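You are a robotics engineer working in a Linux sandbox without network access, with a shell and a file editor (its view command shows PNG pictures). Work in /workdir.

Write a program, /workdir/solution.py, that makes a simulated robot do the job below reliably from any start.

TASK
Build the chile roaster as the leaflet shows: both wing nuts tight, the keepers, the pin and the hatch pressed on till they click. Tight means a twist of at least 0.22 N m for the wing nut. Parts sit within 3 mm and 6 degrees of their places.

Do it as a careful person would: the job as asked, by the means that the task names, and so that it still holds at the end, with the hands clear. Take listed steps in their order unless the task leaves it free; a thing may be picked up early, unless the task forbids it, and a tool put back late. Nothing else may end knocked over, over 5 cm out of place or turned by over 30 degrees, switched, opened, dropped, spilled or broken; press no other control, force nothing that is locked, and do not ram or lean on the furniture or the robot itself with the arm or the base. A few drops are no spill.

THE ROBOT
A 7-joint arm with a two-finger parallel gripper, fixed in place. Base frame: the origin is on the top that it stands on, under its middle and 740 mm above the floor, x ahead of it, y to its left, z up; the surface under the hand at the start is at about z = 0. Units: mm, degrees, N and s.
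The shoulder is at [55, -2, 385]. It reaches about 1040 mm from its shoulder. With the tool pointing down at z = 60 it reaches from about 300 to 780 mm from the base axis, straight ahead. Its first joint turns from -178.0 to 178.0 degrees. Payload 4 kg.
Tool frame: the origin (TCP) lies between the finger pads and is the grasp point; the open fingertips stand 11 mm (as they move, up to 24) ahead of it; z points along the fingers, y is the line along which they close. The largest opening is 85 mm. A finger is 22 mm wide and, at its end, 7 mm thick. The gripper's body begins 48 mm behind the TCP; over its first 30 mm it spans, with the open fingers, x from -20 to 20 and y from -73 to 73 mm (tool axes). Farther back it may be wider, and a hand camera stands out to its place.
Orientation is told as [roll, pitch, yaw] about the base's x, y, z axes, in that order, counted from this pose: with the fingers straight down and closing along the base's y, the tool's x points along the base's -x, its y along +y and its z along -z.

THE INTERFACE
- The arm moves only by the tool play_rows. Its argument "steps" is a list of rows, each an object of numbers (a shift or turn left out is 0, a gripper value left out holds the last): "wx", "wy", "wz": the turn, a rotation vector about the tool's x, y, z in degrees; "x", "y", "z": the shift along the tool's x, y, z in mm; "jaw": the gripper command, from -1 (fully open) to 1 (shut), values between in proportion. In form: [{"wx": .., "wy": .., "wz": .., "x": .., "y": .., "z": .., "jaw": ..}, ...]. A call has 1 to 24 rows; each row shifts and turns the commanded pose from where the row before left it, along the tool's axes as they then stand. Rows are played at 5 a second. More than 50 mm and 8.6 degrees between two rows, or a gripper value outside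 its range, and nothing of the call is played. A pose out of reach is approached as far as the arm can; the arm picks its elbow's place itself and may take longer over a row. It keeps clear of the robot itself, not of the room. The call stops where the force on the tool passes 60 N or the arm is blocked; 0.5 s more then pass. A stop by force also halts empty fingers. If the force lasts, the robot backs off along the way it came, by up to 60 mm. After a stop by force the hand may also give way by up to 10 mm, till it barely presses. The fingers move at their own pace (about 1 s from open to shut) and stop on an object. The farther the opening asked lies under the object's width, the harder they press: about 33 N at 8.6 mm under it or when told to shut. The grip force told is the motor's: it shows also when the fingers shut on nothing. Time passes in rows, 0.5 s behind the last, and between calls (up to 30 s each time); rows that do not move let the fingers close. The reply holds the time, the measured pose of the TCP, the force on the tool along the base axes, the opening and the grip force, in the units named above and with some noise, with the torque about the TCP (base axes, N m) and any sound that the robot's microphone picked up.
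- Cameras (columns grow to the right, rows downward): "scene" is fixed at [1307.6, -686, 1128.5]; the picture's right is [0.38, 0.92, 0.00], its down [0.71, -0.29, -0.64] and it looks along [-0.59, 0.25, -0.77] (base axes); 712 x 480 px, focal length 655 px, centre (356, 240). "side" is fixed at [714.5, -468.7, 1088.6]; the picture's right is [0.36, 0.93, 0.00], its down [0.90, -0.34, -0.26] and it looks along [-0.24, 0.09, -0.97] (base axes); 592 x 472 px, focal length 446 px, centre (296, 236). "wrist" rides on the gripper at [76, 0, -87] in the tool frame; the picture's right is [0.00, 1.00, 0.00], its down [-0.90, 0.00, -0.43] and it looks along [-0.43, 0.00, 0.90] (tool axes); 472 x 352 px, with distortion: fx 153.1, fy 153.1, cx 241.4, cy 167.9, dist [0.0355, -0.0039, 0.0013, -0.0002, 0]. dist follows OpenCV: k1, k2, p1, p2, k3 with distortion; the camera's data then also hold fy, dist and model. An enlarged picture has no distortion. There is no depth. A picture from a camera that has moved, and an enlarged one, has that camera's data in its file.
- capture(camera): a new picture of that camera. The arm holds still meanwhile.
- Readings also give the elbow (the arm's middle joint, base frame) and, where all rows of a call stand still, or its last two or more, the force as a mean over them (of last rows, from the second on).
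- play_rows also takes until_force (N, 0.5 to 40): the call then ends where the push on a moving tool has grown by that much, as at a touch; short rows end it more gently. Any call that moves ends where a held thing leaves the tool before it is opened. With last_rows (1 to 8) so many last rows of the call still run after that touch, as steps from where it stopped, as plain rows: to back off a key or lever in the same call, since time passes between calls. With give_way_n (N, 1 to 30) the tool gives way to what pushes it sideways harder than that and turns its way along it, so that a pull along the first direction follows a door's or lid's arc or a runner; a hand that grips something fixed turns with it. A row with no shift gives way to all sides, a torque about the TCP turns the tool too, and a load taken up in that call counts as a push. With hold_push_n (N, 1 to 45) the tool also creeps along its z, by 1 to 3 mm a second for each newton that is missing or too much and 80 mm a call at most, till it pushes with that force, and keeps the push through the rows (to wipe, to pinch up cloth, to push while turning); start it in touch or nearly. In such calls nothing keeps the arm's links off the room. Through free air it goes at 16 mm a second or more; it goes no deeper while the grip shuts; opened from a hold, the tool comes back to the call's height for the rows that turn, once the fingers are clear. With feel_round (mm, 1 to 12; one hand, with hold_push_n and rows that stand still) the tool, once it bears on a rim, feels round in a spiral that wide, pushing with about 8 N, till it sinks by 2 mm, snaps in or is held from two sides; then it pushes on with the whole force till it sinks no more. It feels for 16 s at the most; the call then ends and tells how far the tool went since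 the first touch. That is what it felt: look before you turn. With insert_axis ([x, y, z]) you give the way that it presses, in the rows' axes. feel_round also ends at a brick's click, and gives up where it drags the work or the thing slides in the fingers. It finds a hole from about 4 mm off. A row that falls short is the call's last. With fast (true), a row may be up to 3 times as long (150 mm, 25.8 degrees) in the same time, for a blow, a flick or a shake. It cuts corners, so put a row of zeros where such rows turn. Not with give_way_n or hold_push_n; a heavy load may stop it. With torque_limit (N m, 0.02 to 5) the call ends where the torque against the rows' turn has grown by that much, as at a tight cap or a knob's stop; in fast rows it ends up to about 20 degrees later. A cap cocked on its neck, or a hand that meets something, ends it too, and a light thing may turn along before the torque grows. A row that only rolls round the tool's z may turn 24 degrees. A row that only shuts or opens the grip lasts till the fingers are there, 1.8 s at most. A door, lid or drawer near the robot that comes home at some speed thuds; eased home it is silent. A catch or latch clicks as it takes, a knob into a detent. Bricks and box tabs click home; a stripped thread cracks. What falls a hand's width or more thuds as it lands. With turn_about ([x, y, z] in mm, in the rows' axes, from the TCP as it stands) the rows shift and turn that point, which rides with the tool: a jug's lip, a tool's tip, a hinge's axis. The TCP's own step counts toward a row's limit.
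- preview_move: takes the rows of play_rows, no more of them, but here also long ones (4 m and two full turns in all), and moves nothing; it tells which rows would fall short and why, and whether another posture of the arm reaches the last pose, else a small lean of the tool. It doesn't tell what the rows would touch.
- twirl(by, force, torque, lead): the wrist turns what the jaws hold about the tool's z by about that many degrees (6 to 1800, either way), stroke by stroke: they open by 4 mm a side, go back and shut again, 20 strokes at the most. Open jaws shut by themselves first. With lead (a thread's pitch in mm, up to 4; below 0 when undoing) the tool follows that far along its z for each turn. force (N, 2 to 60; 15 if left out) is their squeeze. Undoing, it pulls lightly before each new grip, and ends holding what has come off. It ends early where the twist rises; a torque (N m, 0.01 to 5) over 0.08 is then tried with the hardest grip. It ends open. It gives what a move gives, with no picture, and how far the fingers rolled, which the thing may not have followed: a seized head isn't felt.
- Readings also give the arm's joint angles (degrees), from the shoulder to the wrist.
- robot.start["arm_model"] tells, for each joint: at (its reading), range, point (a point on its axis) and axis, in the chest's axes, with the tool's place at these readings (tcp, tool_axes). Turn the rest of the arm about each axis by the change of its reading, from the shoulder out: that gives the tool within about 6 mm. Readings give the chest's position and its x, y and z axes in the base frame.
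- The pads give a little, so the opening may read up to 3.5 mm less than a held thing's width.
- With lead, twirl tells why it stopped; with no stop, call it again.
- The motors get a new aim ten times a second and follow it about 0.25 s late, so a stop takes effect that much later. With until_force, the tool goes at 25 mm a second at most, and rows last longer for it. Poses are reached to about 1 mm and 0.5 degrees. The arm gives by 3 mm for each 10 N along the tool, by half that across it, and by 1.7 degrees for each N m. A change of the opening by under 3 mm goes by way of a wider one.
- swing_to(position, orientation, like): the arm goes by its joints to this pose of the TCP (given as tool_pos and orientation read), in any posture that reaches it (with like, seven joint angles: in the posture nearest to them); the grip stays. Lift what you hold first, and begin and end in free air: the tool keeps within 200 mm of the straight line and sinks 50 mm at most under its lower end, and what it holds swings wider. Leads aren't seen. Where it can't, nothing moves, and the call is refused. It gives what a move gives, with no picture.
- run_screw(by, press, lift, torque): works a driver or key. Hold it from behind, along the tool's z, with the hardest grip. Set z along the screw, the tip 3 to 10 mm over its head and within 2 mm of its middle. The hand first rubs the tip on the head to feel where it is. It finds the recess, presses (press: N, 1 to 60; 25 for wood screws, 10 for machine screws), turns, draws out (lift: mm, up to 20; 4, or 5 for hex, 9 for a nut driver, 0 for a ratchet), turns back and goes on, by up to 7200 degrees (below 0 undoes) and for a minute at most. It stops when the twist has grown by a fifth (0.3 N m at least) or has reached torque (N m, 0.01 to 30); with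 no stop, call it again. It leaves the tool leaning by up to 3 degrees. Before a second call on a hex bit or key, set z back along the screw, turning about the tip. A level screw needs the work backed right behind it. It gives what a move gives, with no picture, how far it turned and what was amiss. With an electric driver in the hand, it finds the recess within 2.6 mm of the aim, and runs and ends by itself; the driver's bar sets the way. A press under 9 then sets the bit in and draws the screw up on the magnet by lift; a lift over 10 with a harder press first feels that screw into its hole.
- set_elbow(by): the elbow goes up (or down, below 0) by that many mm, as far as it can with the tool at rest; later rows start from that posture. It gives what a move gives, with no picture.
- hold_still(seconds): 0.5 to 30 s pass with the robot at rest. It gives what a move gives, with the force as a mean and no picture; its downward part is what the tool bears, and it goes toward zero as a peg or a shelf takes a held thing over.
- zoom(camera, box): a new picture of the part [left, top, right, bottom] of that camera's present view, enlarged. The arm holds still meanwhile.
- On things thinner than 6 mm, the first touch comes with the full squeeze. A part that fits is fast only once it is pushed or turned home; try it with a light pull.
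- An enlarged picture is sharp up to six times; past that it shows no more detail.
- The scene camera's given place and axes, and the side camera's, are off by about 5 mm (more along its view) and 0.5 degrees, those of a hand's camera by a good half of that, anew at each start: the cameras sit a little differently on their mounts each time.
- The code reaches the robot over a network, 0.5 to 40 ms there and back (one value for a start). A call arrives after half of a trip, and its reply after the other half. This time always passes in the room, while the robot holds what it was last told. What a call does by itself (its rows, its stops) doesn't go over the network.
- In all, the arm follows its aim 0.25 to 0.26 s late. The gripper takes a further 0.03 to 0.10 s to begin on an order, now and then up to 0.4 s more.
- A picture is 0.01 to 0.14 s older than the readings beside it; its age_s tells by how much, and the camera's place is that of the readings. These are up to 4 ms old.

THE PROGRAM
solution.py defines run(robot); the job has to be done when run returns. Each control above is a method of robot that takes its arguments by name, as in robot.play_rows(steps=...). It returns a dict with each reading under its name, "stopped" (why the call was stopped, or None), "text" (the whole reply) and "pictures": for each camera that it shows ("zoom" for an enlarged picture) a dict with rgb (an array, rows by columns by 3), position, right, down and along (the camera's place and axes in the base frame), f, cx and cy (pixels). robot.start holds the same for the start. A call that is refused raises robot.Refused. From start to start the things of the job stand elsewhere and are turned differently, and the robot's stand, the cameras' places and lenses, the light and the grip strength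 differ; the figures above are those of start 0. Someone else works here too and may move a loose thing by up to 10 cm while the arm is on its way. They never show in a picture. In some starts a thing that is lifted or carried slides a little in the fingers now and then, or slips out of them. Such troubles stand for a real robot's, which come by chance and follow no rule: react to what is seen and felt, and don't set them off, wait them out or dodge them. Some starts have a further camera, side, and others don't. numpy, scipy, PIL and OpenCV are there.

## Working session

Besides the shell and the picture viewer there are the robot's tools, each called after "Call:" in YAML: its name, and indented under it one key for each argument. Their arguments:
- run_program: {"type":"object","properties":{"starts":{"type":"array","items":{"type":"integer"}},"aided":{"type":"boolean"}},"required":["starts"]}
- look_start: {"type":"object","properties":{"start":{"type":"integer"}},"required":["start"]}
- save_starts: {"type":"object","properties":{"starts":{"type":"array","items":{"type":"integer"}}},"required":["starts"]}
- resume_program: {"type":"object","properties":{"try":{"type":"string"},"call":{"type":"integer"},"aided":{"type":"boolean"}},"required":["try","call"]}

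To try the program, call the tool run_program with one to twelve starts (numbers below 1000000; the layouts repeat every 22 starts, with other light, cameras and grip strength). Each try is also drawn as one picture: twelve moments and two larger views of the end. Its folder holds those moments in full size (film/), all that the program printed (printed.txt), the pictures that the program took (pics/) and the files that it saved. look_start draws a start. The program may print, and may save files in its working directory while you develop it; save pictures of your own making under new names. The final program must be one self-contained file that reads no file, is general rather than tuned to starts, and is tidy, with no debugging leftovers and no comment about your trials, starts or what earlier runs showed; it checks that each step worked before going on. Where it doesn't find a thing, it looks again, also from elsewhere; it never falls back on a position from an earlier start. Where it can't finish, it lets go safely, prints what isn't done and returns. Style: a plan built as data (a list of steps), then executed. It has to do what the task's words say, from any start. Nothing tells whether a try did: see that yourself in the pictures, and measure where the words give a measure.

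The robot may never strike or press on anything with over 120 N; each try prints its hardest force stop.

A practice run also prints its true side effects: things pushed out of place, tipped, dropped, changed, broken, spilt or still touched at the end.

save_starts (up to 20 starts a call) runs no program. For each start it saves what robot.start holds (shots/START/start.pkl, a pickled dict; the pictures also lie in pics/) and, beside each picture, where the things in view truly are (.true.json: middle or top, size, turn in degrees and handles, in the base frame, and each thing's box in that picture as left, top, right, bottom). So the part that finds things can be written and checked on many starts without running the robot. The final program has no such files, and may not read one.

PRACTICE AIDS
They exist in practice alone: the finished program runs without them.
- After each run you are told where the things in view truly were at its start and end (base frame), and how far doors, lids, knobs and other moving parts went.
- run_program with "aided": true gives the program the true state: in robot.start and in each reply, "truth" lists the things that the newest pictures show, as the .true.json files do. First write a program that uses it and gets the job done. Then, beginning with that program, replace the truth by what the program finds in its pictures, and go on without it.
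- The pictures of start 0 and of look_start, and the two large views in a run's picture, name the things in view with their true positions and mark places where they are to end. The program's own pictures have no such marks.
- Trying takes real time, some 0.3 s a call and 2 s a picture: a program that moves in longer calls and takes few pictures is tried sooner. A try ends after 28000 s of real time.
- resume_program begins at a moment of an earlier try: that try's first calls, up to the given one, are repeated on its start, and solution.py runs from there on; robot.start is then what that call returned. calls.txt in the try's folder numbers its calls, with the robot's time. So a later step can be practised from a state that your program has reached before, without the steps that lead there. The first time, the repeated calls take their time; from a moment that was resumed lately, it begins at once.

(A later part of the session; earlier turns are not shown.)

```bash
cd /workdir; ls -la . dev src runs; cat src/a_geometry.py
```

```text
.:
total 40
drwxr-xr-x  8 agent agent 4096 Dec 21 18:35 .
drwxr-xr-x 22 root  root  4096 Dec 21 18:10 ..
drwxr-xr-x  3 agent agent 4096 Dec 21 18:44 dev
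drwxr-xr-x  2 agent agent 4096 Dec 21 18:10 pics
drwxr-xr-x 15 agent agent 4096 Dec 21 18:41 runs
drwxr-xr-x 22 agent agent 4096 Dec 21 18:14 shots
-rw-r--r--  1 agent agent 3240 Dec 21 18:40 solution.py
drwxr-xr-x  2 agent agent 4096 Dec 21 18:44 src
drwxr-xr-x  3 agent agent 4096 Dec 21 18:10 start0

dev:
total 60
drwxr-xr-x 3 agent agent 4096 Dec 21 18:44 .
drwxr-xr-x 8 agent agent 4096 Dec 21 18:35 ..
drwxr-xr-x 2 agent agent 4096 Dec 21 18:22 __pycache__
-rw-r--r-- 1 agent agent  143 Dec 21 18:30 data0.py
-rw-r--r-- 1 agent agent 1150 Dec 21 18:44 grip.py
-rw-r--r-- 1 agent agent 1597 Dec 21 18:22 lib0.py
-rw-r--r-- 1 agent agent 4594 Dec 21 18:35 measure.py
-rw-r--r-- 1 agent agent 5433 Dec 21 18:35 models_p.py
-rw-r--r-- 1 agent agent  798 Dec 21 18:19 mont.py
-rw-r--r-- 1 agent agent 2085 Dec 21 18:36 par.json
-rw-r--r-- 1 agent agent 2085 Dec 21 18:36 par_out.json
-rw-r--r-- 1 agent agent 3614 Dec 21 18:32 tri.py
-rw-r--r-- 1 agent agent  614 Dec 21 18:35 viz.py

runs:
total 60
drwxr-xr-x 15 agent agent 4096 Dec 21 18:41 .
drwxr-xr-x  8 agent agent 4096 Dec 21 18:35 ..
drwxr-xr-x  4 agent agent 4096 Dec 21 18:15 002_start0
drwxr-xr-x  4 agent agent 4096 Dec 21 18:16 003_start0
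drwxr-xr-x  4 agent agent 4096 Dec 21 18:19 004_start10
drwxr-xr-x  4 agent agent 4096 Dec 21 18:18 004_start13
drwxr-xr-x  4 agent agent 4096 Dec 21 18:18 004_start16
drwxr-xr-x  4 agent agent 4096 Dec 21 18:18 004_start4
drwxr-xr-x  4 agent agent 4096 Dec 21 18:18 004_start5
drwxr-xr-x  4 agent agent 4096 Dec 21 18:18 004_start7
drwxr-xr-x  4 agent agent 4096 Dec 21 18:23 005_start0
drwxr-xr-x  4 agent agent 4096 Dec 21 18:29 006_start0
drwxr-xr-x  4 agent agent 4096 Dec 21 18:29 006_start1
drwxr-xr-x  4 agent agent 4096 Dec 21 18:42 007_start0
drwxr-xr-x  4 agent agent 4096 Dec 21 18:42 007_start10

src:
total 36
drwxr-xr-x 2 agent agent 4096 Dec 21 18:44 .
drwxr-xr-x 8 agent agent 4096 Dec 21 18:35 ..
-rw-r--r-- 1 agent agent 7108 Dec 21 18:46 a_geometry.py
-rw-r--r-- 1 agent agent 7612 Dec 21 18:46 b_models.py
-rw-r--r-- 1 agent agent 8744 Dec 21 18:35 c_vision.py
import functools
import itertools
from dataclasses import dataclass, field

import cv2
import numpy as np
from scipy.spatial import ConvexHull
from scipy.spatial.transform import Rotation

cv2.setNumThreads(1)

# ----------------------------------------------------------------------------
# Frames: a pose is a 4 x 4 matrix; lengths are in mm and angles in degrees.
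# ----------------------------------------------------------------------------

X, Y, Z = np.eye(3)


def shift(*p):
    T = np.eye(4)
    T[:3, 3] = np.ravel(p)
    return T


def turn(axis, angle=1.0):
    T = np.eye(4)
    T[:3, :3] = cv2.Rodrigues(np.radians(np.asarray(axis, float) * angle))[0]
    return T


def turn_about(point, axis, angle=1.0):
    return shift(point) @ turn(axis, angle) @ shift(-np.asarray(point, float))


def inverse(T):
    U = np.eye(4)
    U[:3, :3] = T[:3, :3].T
    U[:3, 3] = -T[:3, :3].T @ T[:3, 3]
    return U


def apply(T, points):
    return np.asarray(points, float) @ T[:3, :3].T + T[:3, 3]


def rotvec(T):
    return Rotation.from_matrix(T[:3, :3]).as_rotvec(degrees=True)


def norm(v):
    return np.linalg.norm(v, axis=-1)


def unit(v):
    return v / np.maximum(norm(v), 1e-9)[..., None]


def angle_between(a, b):
    return np.degrees(np.arccos(np.clip(np.dot(unit(a), unit(b)), -1, 1)))


def wrap(angle):
    return (angle + 180) % 360 - 180


def placed(T, position):
    """The pose T, moved without turning to the given position."""
    return shift(np.asarray(position, float) - T[:3, 3]) @ T


def blend(A, B, t):
    """The pose a share t of the way from A to B."""
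    return placed(A @ turn(rotvec(inverse(A) @ B), t), (1 - t) * A[:3, 3] + t * B[:3, 3])


def apart(A, B):
    """The distance and the angle between two poses."""
    return norm(A[:3, 3] - B[:3, 3]), norm(rotvec(inverse(A) @ B))


# ----------------------------------------------------------------------------
# Shapes: unions of convex pieces, with the edges that a camera can see.
# ----------------------------------------------------------------------------


def box(x, y, z):
    return np.array(list(itertools.product(x, y, z)), float)


def prism(outline, axis, span):
    """A convex outline drawn out along the axis with this index."""
    return np.array([np.insert(np.array(p, float), axis, h) for h in span for p in outline])


def circle(radius, centre=(0, 0), n=16):
    a = (np.arange(n) + 0.5) * 2 * np.pi / n
    return np.c_[np.cos(a), np.sin(a)] * radius + centre


def lathe(profile, axis, centre=(0, 0), n=16):
    """A turned piece from (place along the axis, radius) pairs."""
    return np.vstack([prism(circle(r, centre, n), axis, [h]) for h, r in profile])


def rounded(half_x, half_y, radius):
    ring = circle(radius, n=24)
    return ring + np.sign(ring) * (half_x - radius, half_y - radius)


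def mirrored(outline):
    return [(-a, b) for a, b in outline]


class Shape:
    """pieces: (material, corners) pairs; marks: (closed line, normal of its face) pairs."""

    def __init__(self, pieces, marks=(), step=2.5):
        self.pieces = pieces
        self.corners = np.vstack([corners for _, corners in pieces])
        low, high = self.corners.min(0), self.corners.max(0)
        self.middle, self.radius = (low + high) / 2, norm(high - low) / 2
        self.marks, self.step = marks, step
        self.hulls = [ConvexHull(corners) for _, corners in pieces]
        planes = [np.unique(hull.equations.round(4) + 0.0, axis=0) for hull in self.hulls]
        self.planes = np.vstack(planes).astype(np.float32)
        self.first = np.cumsum([0] + [len(p) for p in planes[:-1]])
        self._edges = self._skin = None

    def distance(self, points):
        """A lower bound of each point's distance from the shape, negative inside."""
        height = self.planes[:, :3] @ points.T.astype(np.float32) + self.planes[:, 3:]
        return np.maximum.reduceat(height, self.first).min(0)

    def hides(self, points, eye, slack=0.25):
        """Whether the shape lies between each point and the eye."""
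        here = self.planes[:, :3] @ points.T.astype(np.float32) + self.planes[:, 3:] + slack
        there = self.planes[:, :3] @ eye.astype(np.float32)[:, None] + self.planes[:, 3:] + slack
        t = here / np.where(here == there, 1e-9, here - there)
        enter = np.where(here > 0, np.where(there > 0, 2, t), 0)
        leave = np.where((here <= 0) & (there > 0), t, 1)
        return (np.maximum.reduceat(enter, self.first) < np.minimum.reduceat(leave, self.first)).any(0)

    @property
    def edges(self):
        """Samples along all edges: point, direction, both face normals, and whether sharp."""
        if self._edges is None:
            lines = []
            for hull in self.hulls:
                sharp_from = 25 if len(hull.points) < 24 else 60
                for face, others in enumerate(hull.neighbors):
                    for k, other in enumerate(others):
                        n1, n2 = hull.equations[[face, other], :3]
                        if other > face and n1 @ n2 < 0.9995:
                            a, b = hull.points[np.delete(hull.simplices[face], k)]
                            lines.append((a, b, n1, n2, angle_between(n1, n2) > sharp_from))
            for line, normal in self.marks:
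                lines += [(a, b, normal, normal, True) for a, b in zip(line, np.roll(line, 1, 0))]
            a, b, n1, n2, sharp = map(np.array, zip(*lines))
            count = np.maximum(1, norm(b - a) // self.step).astype(int)
            i = np.repeat(np.arange(len(a)), count)
            t = np.concatenate([(np.arange(n) + 0.5) / n for n in count])[:, None]
            P, D, n1, n2, sharp = a[i] + t * (b - a)[i], unit(b - a)[i], n1[i], n2[i], sharp[i]
            is_mark = (n1 == n2).all(1)
            side = np.cross(D, n1)
            inside = sum(self.distance(P + u * n1 + v * side) < 0 for u, v in circle(0.4, n=12))
            seam = (inside == 6) & (np.sum(n1 * n2, 1) < 0.9) | (inside > 10)
            keep = is_mark | ~seam
            self._edges = P[keep], D[keep], n1[keep], n2[keep], sharp[keep]
        return self._edges

    @property
    def skin(self):
        """Samples over the outer faces: point, normal and material."""
        if self._skin is None:
            rng, parts = np.random.default_rng(0), []
            cell = max(self.step, np.sqrt(sum(hull.area for hull in self.hulls) / 900))
            for (material, _), hull in zip(self.pieces, self.hulls):
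                corners = hull.points[hull.simplices]
                area = norm(np.cross(corners[:, 1] - corners[:, 0], corners[:, 2] - corners[:, 0]))
                i = rng.choice(len(area), int(hull.area / cell ** 2) + 4, p=area / area.sum())
                P = np.einsum("nk,nkd->nd", rng.dirichlet((1, 1, 1), len(i)), corners[i])
                parts.append((P, hull.equations[i, :3], np.full(len(i), material)))
            P, N, material = (np.concatenate(column) for column in zip(*parts))
            keep = self.distance(P + 0.3 * N) > 0
            self._skin = P[keep], N[keep], material[keep]
        return self._skin
```

```bash
cd /workdir; cat src/b_models.py src/c_vision.py; cat dev/lib0.py dev/viz.py dev/mont.py
```

```text
# ----------------------------------------------------------------------------
# The parts of the kit, what stands near them, and the robot's own outline.
# ----------------------------------------------------------------------------

PLATE_TOP = 14.0     # upper face of the base
STUD_X = 126.0       # studs, from the middle of the base
STUD_TOP = 31.5
FOOT_TOP = 19.0      # upper face of an upright's foot on the base
FORK_X = 93.0
FORK_TOP = 126.0
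AXLE_Z = 110.0
HUB_X = 105.0        # inner face of the crank's hub on the axle
HOLE_X = 129.2       # the pin's hole in the axle
AXLE_END = 139.0


def flat(outline, height):
    return prism(outline, 2, [height]), Z


def make_base():
    pieces = [("dark", prism(rounded(155, 70, 15), 2, (10.2, PLATE_TOP)))]
    for s in (-1, 1):
        pieces.append(("steel", lathe([(14, 2.9), (30.5, 2.9), (STUD_TOP, 2.1)], 2, (s * STUD_X, 0), 12)))
        pieces.append(("steel", lathe([(14, 2.9), (35.8, 2.9), (38.2, 2.1)], 2, (s * 64, 0), 12)))
        for t in (-1, 1):
            pieces.append(("steel", lathe([(14, 2.4), (19, 2.4), (22.3, 1.6)], 2, (s * 110, t * 30), 12)))
    return Shape(pieces, [flat(rounded(52.1, 18.1, 12.6), PLATE_TOP)], 4)


def make_upright():
    """Origin: under the stud's hole. The foot points along x."""
    plate = (-35.9, -30.1)
    leg = [(45, 4.8), (16.9, 87.3), (0, 87.3), (0, 82.8), (32.9, 4.8)]
    prong = [(16.9, 87.3), (16.9, 112), (8.3, 112), (4.7, 104), (4.7, 87.3)]
    pieces = [box((-35.9, 20), (-45, 45), (0, 4.8)), box(plate, (-35, 35), (4.8, 17.5)), box(plate, (-16.9, 16.9), (74, 92))]
    pieces += [prism(outline, 0, plate) for outline in (leg, mirrored(leg), prong, mirrored(prong))]
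    holes = [flat(circle(r, centre), 4.8) for r, centre in ((3.6, (0, 0)), (3, (-16, 30)), (3, (-16, -30)))]
    return Shape([("red", piece) for piece in pieces], holes)


def make_nut():
    wing = [(6.6, 3), (11.7, 4.1), (17.8, 12), (17.9, 20.5), (16.8, 22), (12, 22), (6.1, 12.3)]
    pieces = [lathe([(0, 7.6), (12.2, 6.4)], 2, n=20)] + [prism(w, 1, (-1.6, 1.6)) for w in (wing, mirrored(wing))]
    bore = [flat(circle(3.4), 12.2), (prism(circle(3.4), 2, [0]), -Z)]
    return Shape([("steel", piece) for piece in pieces], bore, 1.2)


def make_spreader():
    pieces = [box((-74.9, 74.9), (-26.9, 26.9), (13.9, 16))]
    pieces += [box((-74.9, 74.9), (s * 26.9, s * 24.8), (0, 13.9)) for s in (-1, 1)]
    holes = [circle(3.9, (s * 64, 0), 8) for s in (-1, 1)]
    holes += [circle(3, (12 * i, 14 * j), 8) for i in range(-4, 5) for j in (-1, 0, 1)]
    marks = [flat(hole, 16) for hole in holes] + [(prism(hole, 2, [13.9]), -Z) for hole in holes]
    return Shape([("tan", piece) for piece in pieces], marks, 3)


def make_drum():
    """Origin: the middle of the cage. The square end of the axle points along x."""
    hexagon = [(52.7 * np.cos(a), 52.7 * np.sin(a)) for a in np.radians(np.arange(0, 360, 60))]
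    square = np.vstack([box((103, 135), (-4.1, 4.1), (-4.1, 4.1)), box([AXLE_END], (-3, 3), (-3, 3))])
    pieces = [("mesh", prism(hexagon, 0, (-65, 65))), ("steel", square)]
    for s in (-1, 1):
        pieces.append(("steel", lathe([(s * 65, 7.9), (s * 88.7, 7.9)], 0)))
        pieces.append(("steel", lathe([(s * 88.7, 3.9), (s * 103.5, 3.9)], 0)))
    opening = [(-52.4, -19.1), (52.4, -19.1), (52.4, 19.1), (-52.4, 19.1)]
    return Shape(pieces, [flat(opening, 45.7), flat(circle(2.2, (HOLE_X, 0), 12), 4.1)], 3)


def make_crank():
    """Origin: the hub's inner face. The handle points along x and the arm hangs along -z."""
    bore = [(-5, -5), (5, -5), (5, 5), (-5, 5)]
    handle = [(14.8, 5.8), (22.2, 9.2), (59.2, 9.2), (64, 8.3), (65.5, 6.3)]
    return Shape([("dark", lathe([(0, 10.1), (1, 11.1), (14, 11.1), (15, 10.1)], 0, n=20)),
                  ("dark", box((9.9, 14.8), (-6.8, 6.8), (-56.7, -8))),
                  ("wood", lathe(handle, 0, (0, -50), 20))],
                 [(prism(bore, 0, [0]), -X), (prism(bore, 0, [15]), X)], 2)


def make_pin():
    """Origin: the tip. The head is up."""
    return Shape([("steel", lathe([(0, 1.1), (1.5, 1.7), (14, 1.7)], 2, n=12)),
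                  ("gold", lathe([(14, 4.8), (15, 4.8), (17, 3.4)], 2)),
                  ("gold", lathe([(17, 3.4), (22.5, 3.4)], 2)),
                  ("gold", lathe([(22.5, 3.4), (26.2, 6.9), (35.7, 6.9), (37.2, 6)], 2, n=20))], step=1.2)


def make_hatch():
    return Shape([("steel", box((-57.9, 57.9), (-23.7, 23.7), (6.8, 8.3))),
                  ("steel", box((-51, 51), (-18, 18), (0, 6.8))),
                  ("dark", lathe([(8.3, 4.9), (14, 4.9)], 2)),
                  ("wood", lathe([(14, 7), (16.2, 10), (28.2, 10), (30.1, 8.5)], 2, n=20))])


def make_holder():
    pieces = [box((-35, 35), (-45, 45), (0, 11)), box((-34.7, -21.2), (8.2, 31.8), (11, 92)),
              lathe([(-21.2, 4.2), (13.8, 4.2)], 0, (20, 80)), box((6.2, 23.8), (-38.9, -21.2), (11, 28)),
              box((22.5, 34.9), (8.4, 31.6), (11, 19.3))]
    return Shape([("wood", piece) for piece in pieces], [flat(circle(2.2, (15, -30), 12), 28)])


def make_leaflet():
    """Origin: the middle of the lower edge. The printed side faces -y."""
    lean = shift(0, 0, 2) @ turn(X, 60)
    panels = [(-200 + 101 * i, 8 + 87.5 * j) for i in range(4) for j in (1, 2)] + [(-200, 8)]
    frames = [[(x, y), (x + 101, y), (x + 101, y + 87.5), (x, y + 87.5)] for x, y in panels]
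    frames.append([(-99, 8), (204, 8), (204, 95.5), (-99, 95.5)])
    marks = [(apply(lean, prism(np.array(frame) - (2, 0), 2, [0])), lean[:3, 2]) for frame in frames]
    return Shape([("paper", apply(lean, box((-210, 210), (0, 300), (-3, 0))))], marks, 8)


def tip_reach(width):
    """How far the fingertips stand ahead of the TCP at this opening."""
    return -33.3 + np.sqrt(57.4 ** 2 - (width / 2 - 5.7) ** 2)


@functools.lru_cache(64)
def make_hand(width, whole=True):
    """The gripper in the tool frame at this opening; whole adds the wrist and the cameras."""
    y, z = width / 2, tip_reach(width)
    swing = np.arctan2(36.8, 44.0) - np.arctan2(y - 5.7, z + 33.3) - 0.12
    knuckle = (30.6 + 31.7 * np.cos(swing), -83.5 + 31.7 * np.sin(swing))
    inner, outer = (y + 7.5, z - 44.5), (y + 25.5, z - 51)

    def link(a, b, half):
        return np.vstack([circle(6.3, a, 8), circle(6.3, b, 8)]), half

    finger = [([(y, z), (y + 7, z), (y + 7, z - 37.5), (y, z - 37.5)], 11),
              ([(y + 7, z - 4), (y + 12, z - 7), (y + 14.5, z - 39), (y + 7, z - 39)], 7.5),
              link(inner, outer, 13.5), link((13.2, -77.5), inner, 19.5),
              link(knuckle, outer, 13.5), link((30.6, -83.5), knuckle, 10)]
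    pieces = [prism(side, 0, (-half, half)) for outline, half in finger for side in (outline, mirrored(outline))]
    pieces.append(prism([(20, -63), (44, -86), (38, -104), *mirrored([(20, -63), (44, -86), (38, -104)])], 0, (-20, 20)))
    if whole:
        pieces += [lathe([(-100, 38), (-140, 39), (-310, 44)], 2, n=12), box((62, 96), (-14, 14), (-114, -81)),
                   box((30, 74), (-46, 46), (-190, -140)), box((-53, -30), (-15, 15), (-124, -83))]
    return Shape([("dark", piece) for piece in pieces], step=4)


SHAPES = {
    "base": make_base(), "upright": make_upright(), "nut": make_nut(), "spreader": make_spreader(),
    "drum": make_drum(), "keeper": Shape([("gold", box((-7.6, 7.6), (-21.7, 21.7), (0, 17)))], step=1.5),
    "crank": make_crank(), "pin": make_pin(), "hatch": make_hatch(), "holder": make_holder(),
    "leaflet": make_leaflet(),
    "stand": Shape([("dark", box((-120, 125), (-135, 135), (68, 102))), ("steel", lathe([(0, 105), (68, 105)], 2))], step=8),
}


# ----------------------------------------------------------------------------
# Fitting shapes to pictures by their edges.
# ----------------------------------------------------------------------------


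@dataclass
class Camera:
    """A camera's name and the correction of its given pose, in its own axes."""
    name: str
    doubt: tuple
    fix: np.ndarray = field(default_factory=lambda: np.eye(4))


class View:
    """One undistorted picture, with the things that may hide others in it."""

    def __init__(self, picture, camera, blockers=()):
        self.rgb = np.ascontiguousarray(picture["rgb"], np.uint8)
        self.given = shift(picture["position"])
        axes = np.array([picture[key] for key in ("right", "down", "along")]).T
        self.given[:3, :3] = Rotation.from_matrix(axes).as_matrix()
        self.f, self.centre = picture["f"], np.array([picture["cx"], picture["cy"]]) - 0.5
        self.size = np.array(self.rgb.shape[1::-1])
        self.camera, self.blockers = camera, list(blockers)

    @property
    def pose(self):
        return self.given @ self.camera.fix

    def project(self, points):
        """Pixels and depths of points."""
        P = apply(inverse(self.pose), points)
        depth = np.maximum(P[..., 2], 1.0)
        return P[..., :2] / depth[..., None] * self.f + self.centre, depth

    def lift(self, pixels, height):
        """The points at this height that the pixels show."""
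        pose = self.pose
        xy = (np.asarray(pixels, float) - self.centre) / self.f
        ray = xy @ pose[:3, :2].T + pose[:3, 2]
        return pose[:3, 3] + ray * ((height - pose[2, 3]) / np.minimum(ray[..., 2:], -0.05))

    def contains(self, pixels, margin=3):
        return ((pixels >= margin) & (pixels < self.size - margin)).all(-1)

    def unblocked(self, points, others=()):
        """Which points nothing hides; others are further (shape, pose) pairs."""
        eye, free = self.pose[:3, 3], np.ones(len(points), bool)
        ray = unit(points - eye)
        for shape, pose in [*self.blockers, *others]:
            near = free & (norm(np.cross(ray, apply(pose, shape.middle) - eye)) < shape.radius)
            if near.any():
                back = inverse(pose)
                free[near] = ~shape.hides(apply(back, points[near]), apply(back, eye))
        return free

    def outline(self, shape, pose, others=(), most=450):
        """The shape's visible edge samples: points and directions in its own frame."""
        P, D, n1, n2, sharp = shape.edges
        eye = apply(inverse(pose), self.pose[:3, 3])
        front1, front2 = np.sum((eye - P) * n1, 1) > 0, np.sum((eye - P) * n2, 1) > 0
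        i = np.flatnonzero((front1 != front2) | (sharp & front1))
        i = i[self.contains(self.project(apply(pose, P[i]))[0])]
        i = i[norm(np.cross(D[i], unit(P[i] - eye))) > 0.25]
        if len(i) > most:
            i = i[np.linspace(0, len(i) - 1, most).astype(int)]
        i = i[self.unblocked(apply(pose, P[i]), [(shape, pose), *others])]
        return P[i], D[i], front1[i] != front2[i]

    def normals(self, points, directions):
        """Pixels and depths of edge samples, with their unit normals in the picture."""
        pixels, depth = self.project(points)
        along = unit(self.project(points + 0.1 * directions)[0] - pixels)
        return pixels, depth, np.c_[-along[:, 1], along[:, 0]]

    def steps(self, pixels, normals, reach, keep=5):
        """Offsets and strengths of the clearest changes of colour along each normal."""
        stride = max(1.0, reach / 24)
        offsets = np.arange(-int(reach / stride) - 2, int(reach / stride) + 3) * stride
        image = cv2.GaussianBlur(np.sqrt(self.rgb.astype(np.float32) + 12), (0, 0), 0.6 * stride)
        line = 0
        for side in (-2.0, -1.0, 0.0, 1.0, 2.0):
            start = pixels + side * np.c_[normals[:, 1], -normals[:, 0]]
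            grid = (start[:, None] + offsets[:, None] * normals[:, None]).astype(np.float32)
            line = line + cv2.remap(image, grid, None, cv2.INTER_LINEAR, borderMode=cv2.BORDER_REPLICATE) / 5
        slope = norm(line[:, 2:] - line[:, :-2])
        before, here, after = slope[:, :-2], slope[:, 1:-1], slope[:, 2:]
        strength = np.where((here > before) & (here >= after), here - 0.7 * np.median(slope, 1)[:, None], 0)
        place = offsets[2:-2] + stride * (after - before) / np.maximum(4 * here - 2 * before - 2 * after, 1e-6)
        best = np.argsort(-strength, 1)[:, :keep]
        return np.take_along_axis(place, best, 1), np.maximum(np.take_along_axis(strength, best, 1), 0)


@dataclass(eq=False)
class Body:
    """A shape at a pose. doubt: how far it may be off, as turns and shifts in the given axes."""
    shape: Shape
    pose: np.ndarray
    doubt: tuple = (0.01, 0.01, 10, 10, 10, 0.01)
    axes: np.ndarray = field(default_factory=lambda: np.eye(3))
    support: float = 0.0
    samples: int = 0


def match(view, body, others, reach):
    """Pairs the body's visible edge samples with candidate edges in the picture."""
    P, D, rim = view.outline(body.shape, body.pose, others)
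    if len(P) < 6:
        return None
    pixels, depth, normals = view.normals(apply(body.pose, P), D @ body.pose[:3, :3].T)
    offsets, strength = view.steps(pixels, normals, max(4.0, reach * view.f / depth.mean()))
    trust = strength ** 2 / (strength ** 2 + 0.35 ** 2) * (0.4 + 0.6 * strength / (strength.max(1)[:, None] + 1e-6))
    return P, normals, np.sum(pixels * normals, 1)[:, None] + offsets, trust * np.where(rim, 1, 0.6)[:, None]


def residuals(view, body, matched, spread):
    """Each sample's gap to its edge in mm, its weight, and how the gap grows as the point moves."""
    P, normals, targets, trust = matched
    points, pose = apply(body.pose, P), view.pose
    pixels, depth = view.project(points)
    scale = depth / view.f
    gaps = (np.sum(pixels * normals, 1)[:, None] - targets) * scale[:, None]
    width = np.hypot(spread, 0.7 * scale)
    odds = trust * np.exp(-0.5 * (gaps / width[:, None]) ** 2)
    total = odds.sum(1)
    gap = (odds * gaps).sum(1) / (total + 1e-9)
    weight = total / (total + 0.25) / width ** 2
    slant = np.sum((pixels - view.centre) * normals, 1) / view.f
    return points, gap, weight, np.c_[normals, -slant] @ pose[:3, :3].T, width


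def fit(bodies, views, others=(), cameras=(), reach=6.0):
    """Moves the bodies, and corrects the cameras, until the edges lie on those in the views."""
    unknowns = [*bodies, *cameras]
    prior = 1 / np.concatenate([np.array(u.doubt, float) for u in unknowns]) ** 2
    moved = np.zeros(len(prior))
    stages = [r for r in (reach, reach / 2, reach / 4) if r > 1.6] + [1.2, 0.8]
    for stage in stages:
        pairs = [(view, b, match(view, body, [(o.shape, o.pose) for o in bodies if o is not body] + list(others), stage))
                 for view in views for b, body in enumerate(bodies)]
        pairs = [pair for pair in pairs if pair[2] is not None]
        for spread in np.array([0.55, 0.5, 0.42, 0.35, 0.3, 0.25]) * stage:
            H, g = np.diag(prior), prior * moved
            for view, b, matched in pairs:
                body = bodies[b]
                points, gap, weight, grow, _ = residuals(view, body, matched, spread)
                J = np.zeros((len(gap), len(prior)))
                lever = np.radians(np.cross(points - apply(body.pose, body.shape.middle), grow))
                J[:, 6 * b:6 * b + 6] = np.c_[lever @ body.axes, grow @ body.axes]
                for c, camera in enumerate(cameras, len(bodies)):
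                    if camera is view.camera:
                        pose = view.pose
                        lever = np.radians(np.cross(points - pose[:3, 3], grow))
                        J[:, 6 * c:6 * c + 6] = -np.c_[lever @ pose[:3, :3], grow @ pose[:3, :3]]
                weight = weight * min(1, 40 / len(gap)) ** 0.5
                H, g = H + J.T @ (J * weight[:, None]), g + J.T @ (gap * weight)
            step = -np.linalg.solve(H, g)
            moved += step
            for body, (w, v) in zip(bodies, step.reshape(-1, 2, 3)):
                middle = apply(body.pose, body.shape.middle)
                body.pose = shift(body.axes @ v) @ turn_about(middle, body.axes @ w) @ body.pose
            for camera, (w, v) in zip(cameras, step.reshape(-1, 2, 3)[len(bodies):]):
                camera.fix = camera.fix @ shift(v) @ turn(w)
    for b, body in enumerate(bodies):
        hits = [residuals(view, body, matched, 0.35) for view, k, matched in pairs if k == b]
        hits = np.concatenate([weight * width ** 2 for _, _, weight, _, width in hits] or [np.zeros(0)])
        body.samples, body.support = len(hits), float(np.mean(hits > 0.35)) if len(hits) else 0.0
import numpy as np, pickle
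from scipy.spatial.transform import Rotation as Rot
R0=np.diag([-1.,1,-1])
def R_of(o): return Rot.from_euler('xyz',o,degrees=True).as_matrix()@R0
def o_of(R): return Rot.from_matrix(R@R0).as_euler('xyz',degrees=True)
def rv(v): return Rot.from_rotvec(np.radians(v)).as_matrix()
def proj(p,X):
    d=np.array(X,float)-p['position']
    x=(d@p['right'])/(d@p['along']); y=(d@p['down'])/(d@p['along'])
    if 'dist' in p:
        k1,k2,p1,p2,k3=p['dist']; r2=x*x+y*y; s=1+k1*r2+k2*r2*r2
        x,y=x*s+2*p1*x*y+p2*(r2+2*x*x), y*s+p1*(r2+2*y*y)+2*p2*x*y
    return np.stack([p['cx']+p['f']*x,p['cy']+p['f']*y],-1)
class Arm:
    def __init__(s,robot):
        s.r=robot; s.last=robot.start; s.shots=[]
    def pose(s): return R_of(s.last['orientation']),np.array(s.last['tool_pos'],float)
    def rows(s,R1,p1,v=45,w=8):
        R,p=s.pose()
        dr=Rot.from_matrix(R.T@R1).as_rotvec(degrees=True)
        n=max(1,int(np.ceil(max(np.linalg.norm(p1-p)/v,np.linalg.norm(dr)/w))))
        out=[]
        for i in range(n):
            Ri=R@rv(dr*i/n); d=Ri.T@(p1-p)/n
            out.append(dict(x=d[0],y=d[1],z=d[2],wx=dr[0]/n,wy=dr[1]/n,wz=dr[2]/n))
        return [{k:float(v) for k,v in r.items()} for r in out]
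    def go(s,R1,p1,v=45,w=8,**kw):
        p1=np.array(p1,float)
        rows=s.rows(R1,p1,v,w)
        for i in range(0,len(rows),24):
            s.last=s.r.play_rows(steps=rows[i:i+24],**kw)
            if s.last['stopped']: print('STOP',s.last['stopped']); break
        R,p=s.pose()
        return p-p1,Rot.from_matrix(R@R1.T).as_rotvec(degrees=True)
import sys; sys.path.insert(0,'/workdir/dev')
from mont import mont
def overlay(view,items,scale=1,others=(),crop=None):
    im=cv2.resize(view.rgb,None,fx=scale,fy=scale,interpolation=cv2.INTER_CUBIC)
    allp=[]
    for k,(shape,pose) in enumerate(items):
        P,D,rim=view.outline(shape,pose,[o for j,o in enumerate(items) if j!=k]+list(others),most=3000)
        if not len(P): continue
        px=(view.project(apply(pose,P))[0]+.5)*scale-.5; allp.append(px)
        for u,r in zip(px,rim): cv2.circle(im,tuple(np.round(u*16).astype(int)),12,(0,255,0) if r else (0,255,255),-1,cv2.LINE_AA,4)
    return im
import sys
from PIL import Image, ImageDraw
def mont(files,out,cols=2,size=None,label=True):
    ims=[Image.open(f).convert('RGB') if isinstance(f,str) else Image.fromarray(f) for f in files]
    w,h=size or ims[0].size
    rows=(len(ims)+cols-1)//cols
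    M=Image.new('RGB',(w*cols,h*rows))
    for i,im in enumerate(ims):
        s=min(w/im.size[0],h/im.size[1])
        im=im.resize((int(im.size[0]*s),int(im.size[1]*s)),Image.LANCZOS) if s!=1 else im
        if label:
            ImageDraw.Draw(im).text((3,3),files[i].replace('runs/','').replace('/pics','')[-34:] if isinstance(files[i],str) else str(i),fill=(255,0,255))
        M.paste(im,((i%cols)*w,(i//cols)*h))
    M.save(out)
if __name__=='__main__':
    out,cols,w,h=sys.argv[1:5]
    mont(sys.argv[5:],out,int(cols),(int(w),int(h)))
```

View /workdir/start0/pics/000_scene.png

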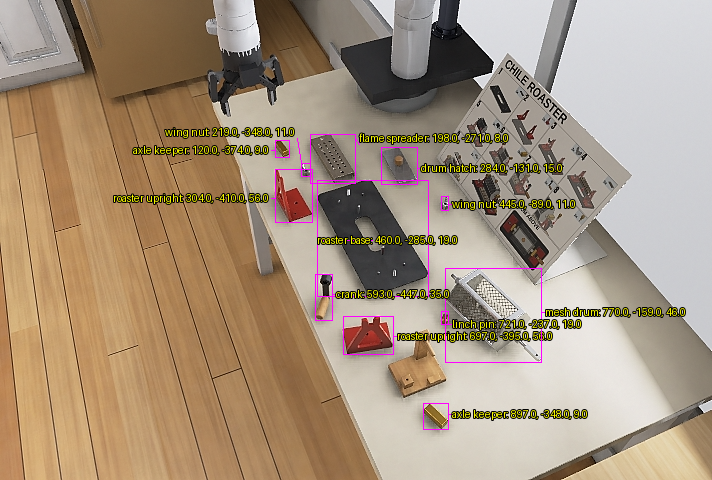

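```bash
cd /workdir; cat solution.py; ls runs/00*_start0/pics | head -80; cat shots/0/pics/*scene.true.json | head -c 3000
```

```text
import sys,time; sys.path.insert(0,'/workdir/dev')
from lib0 import *
np.set_printoptions(precision=1,suppress=True,linewidth=160)
def run(robot):
    a=Arm(robot); shots=[]
    def P(tag):
        r=a.last; print(tag,r['time'],r['tool_pos'],r['orientation'],r.get('mean force',r['ft_force']),r['width'],np.round(r['joint angles']).astype(int).tolist(),r['stopped'] or '')
    def play(tag,rows,**kw): a.last=robot.play_rows(steps=rows,**kw); P(tag)
    def z(cam,c,half,name):
        sc=robot.start['pictures'][cam]; H,W=sc['rgb'].shape[:2]; hw,hh=half,half*H/W; u=np.clip(proj(sc,c),[hw,hh],[W-hw,H-hh])
        pic=robot.zoom(camera=cam,box=[int(u[0]-hw),int(u[1]-hh),int(u[0]+hw),int(u[1]+hh)])['pictures']['zoom']; R,p=a.pose(); pic.update(name=name,k=cam,R=R,p=p,width=a.last['width']); shots.append(pic)
    if robot.start['tool_pos'][1]>0:   # start 10: free table near (560,240)
        a.go(rv([0,0,90])@R0,[560,220,200]); P('go')
        for i in range(2): play('zero',[dict(x=0)])
        for i in range(3): play('+0.5',[dict(x=.5)])
        for i in range(3): play('-0.5',[dict(x=-.5)])
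        for i in range(3):
            play('+x',[dict(x=40)]); play('-x',[dict(x=-40)])
        play('z0',[dict(z=0),dict(z=0)])
        play('fast',[dict(wz=16,x=5)]*6,fast=True); play('z0',[dict(z=0)])
        play('shut',[dict(jaw=1)])
        a.go(rv([0,0,180])@R0,[560,220,40]); P('low')
        play('touch',[dict(z=2)]*12,until_force=3); print(a.last['text'])
        play('z0',[dict(z=0)]*2); play('z1',[dict(z=1)]); play('z0',[dict(z=0)]*2); play('z2',[dict(z=2)]); play('z0',[dict(z=0)]*2);play('z0',[dict(z=0)]*2); play('z-1',[dict(z=-1)])
        play('push',[dict(z=0)]*6,hold_push_n=15); play('z0',[dict(z=0)]*2); play('up',[dict(z=-10)]);play('up',[dict(z=-50)]*4)
        for lean,r in((20,700),(45,850),(60,930),(45,850),(0,650)):
            az=10; u=rv([0,0,az]); print(a.go(u@rv([0,-lean,0])@rv([0,0,180])@R0,u@[r,0,120]+[60,0,0])); P(f'lean{lean}')
        for lean,side,r in((0,40,600),(40,40,750),(0,0,500),(0,0,300),(0,30,290),(0,-30,290),(-25,0,210),(-25,20,210),(0,0,450)):
            az=50; u=rv([0,0,az]); print(a.go(u@rv([side,-lean,0])@rv([0,0,150])@R0,u@[r,0,190]+[60,0,0])); P(f'lean{lean},{side},{r}')
    else:
        for cam in('scene','side'): z(cam,[0,0,60],130,'stand'); z(cam,[460,-285,0],90,'base')
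        for yaw,tilt in((160,40),(70,40),(250,40)):
            R=rv([0.38*-tilt*-1*0,0,0])@rv(np.array([-0.38,-0.92,0])*tilt)@rv([0,0,yaw])@R0
            R=rv(np.array([0.38,0.92,0])*-tilt*-1)@rv([0,0,yaw])@R0 if False else R
            R=rv(np.array([0.38,0.92,0])*-25)@rv([0,0,yaw])@R0
            if yaw==250: a.go(rv([0,0,160])@R0,[600,-350,230])
            a.go(R,[600,-350,230]); 
            for jaw in((-1,0,1) if yaw==160 else (-1,1) if yaw==70 else (0,)):
                a.last=robot.play_rows(steps=[dict(jaw=jaw)]); P('g')
                R,p=a.pose()
                for cam in('scene','side'): z(cam,p-R[:,2]*70,90,'grip')
                if yaw==160:
                    pic=robot.zoom(camera='wrist',box=[81,110,401,350])['pictures']['zoom']; pic.update(name='grip',k='wrist',R=R,p=p,width=a.last['width']); shots.append(pic)
        pickle.dump(shots,open('shots.pkl','wb'))
runs/002_start0/pics:
000_scene.json
000_scene.png
000_side.json
000_side.png
000_wrist.json
000_wrist.png
001_zoom.json
001_zoom.png

runs/003_start0/pics:
000_scene.json
000_scene.png
000_side.json
000_side.png
000_wrist.json
000_wrist.png
001_zoom.json
001_zoom.png
002_zoom.json
002_zoom.png
003_zoom.json
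003_zoom.png
004_zoom.json
004_zoom.png
005_zoom.json
005_zoom.png
006_zoom.json
006_zoom.png
007_zoom.json
007_zoom.png
008_zoom.json
008_zoom.png
009_zoom.json
009_zoom.png
010_zoom.json
010_zoom.png
011_zoom.json
011_zoom.png

runs/005_start0/pics:
000_scene.json
000_scene.png
000_side.json
000_side.png
000_wrist.json
000_wrist.png
005_wrist.json
005_wrist.png
006_zoom.json
006_zoom.png
007_zoom.json
007_zoom.png
014_zoom.json
014_zoom.png
017_zoom.json
017_zoom.png
020_zoom.json
020_zoom.png
023_zoom.json
023_zoom.png
035_wrist.json
035_wrist.png

runs/006_start0/pics:
000_scene.json
000_scene.png
000_side.json
000_side.png
000_wrist.json
000_wrist.png
003_zoom.json
003_zoom.png
007_zoom.json
007_zoom.png
011_zoom.json
011_zoom.png
014_zoom.json
014_zoom.png
018_zoom.json
{"time_s": 0.0, "things": [{"name": "roaster base", "centre": [460.0, -285.0, 19.0], "size": [310.0, 140.0, 38.0], "yaw": 0.0, "tilt": 0, "foot_top_z": [0.0, 38.0], "box": [317, 180, 428, 296]}, {"name": "roaster upright", "centre": [697.0, -395.0, 56.0], "size": [56.0, 90.0, 112.0], "yaw": 167.0, "tilt": 0, "foot_top_z": [0.0, 112.0], "box": [343, 316, 393, 354]}, {"name": "roaster upright", "centre": [304.0, -410.0, 56.0], "size": [56.0, 90.0, 112.0], "yaw": 93.0, "tilt": 0, "foot_top_z": [0.0, 112.0], "box": [275, 169, 312, 222]}, {"name": "flame spreader", "centre": [198.0, -271.0, 8.0], "size": [150.0, 54.0, 16.0], "yaw": 1.0, "tilt": 0, "foot_top_z": [0.0, 16.0], "box": [310, 134, 355, 183]}, {"name": "mesh drum", "centre": [770.0, -159.0, 46.0], "size": [243.0, 106.0, 92.0], "yaw": 13.0, "tilt": 0, "foot_top_z": [0.0, 92.0], "box": [445, 268, 541, 362]}, {"name": "crank", "centre": [593.0, -447.0, 35.0], "size": [66.0, 22.0, 71.0], "yaw": -37.0, "tilt": 1, "foot_top_z": [-1.0, 72.0], "box": [315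, 274, 332, 320]}, {"name": "wing nut", "centre": [445.0, -89.0, 11.0], "size": [36.0, 15.0, 22.0], "yaw": 143.0, "tilt": 0, "foot_top_z": [0.0, 22.0], "box": [441, 196, 448, 210]}, {"name": "axle keeper", "centre": [897.0, -348.0, 9.0], "size": [16.0, 44.0, 17.0], "yaw": -70.0, "tilt": 0, "foot_top_z": [0.0, 17.0], "box": [423, 403, 448, 429]}, {"name": "wing nut", "centre": [219.0, -348.0, 11.0], "size": [36.0, 15.0, 22.0], "yaw": -169.0, "tilt": 0, "foot_top_z": [0.0, 22.0], "box": [301, 163, 310, 176]}, {"name": "axle keeper", "centre": [120.0, -374.0, 9.0], "size": [16.0, 44.0, 17.0], "yaw": -82.0, "tilt": 0, "foot_top_z": [0.0, 17.0], "box": [275, 140, 289, 157]}, {"name": "drum hatch", "centre": [284.0, -131.0, 15.0], "size": [116.0, 48.0, 30.0], "yaw": -4.0, "tilt": 0, "foot_top_z": [0.0, 30.0], "box": [381, 147, 417, 184]}, {"name": "linch pin", "centre": [721.0, -237.0, 19.0], "size": [14.0, 14.0, 37.0], "yaw": -150.0, "tilt": 180, "foot_top_z": [0.0, 37.0], "box": [441, 311, 448, 324]}]}
```

```bash
cd /workdir; python dev/mont.py pics/leaf.png 4 356 240 runs/003_start0/pics/0{01,02,03,04,05,06,07,08,09,10,11}_zoom.png; python dev/mont.py pics/leaf2.png 3 472 352 runs/005_start0/pics/0{06,07,14,17,20,23}_zoom.png
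```

```text
(no output)
```

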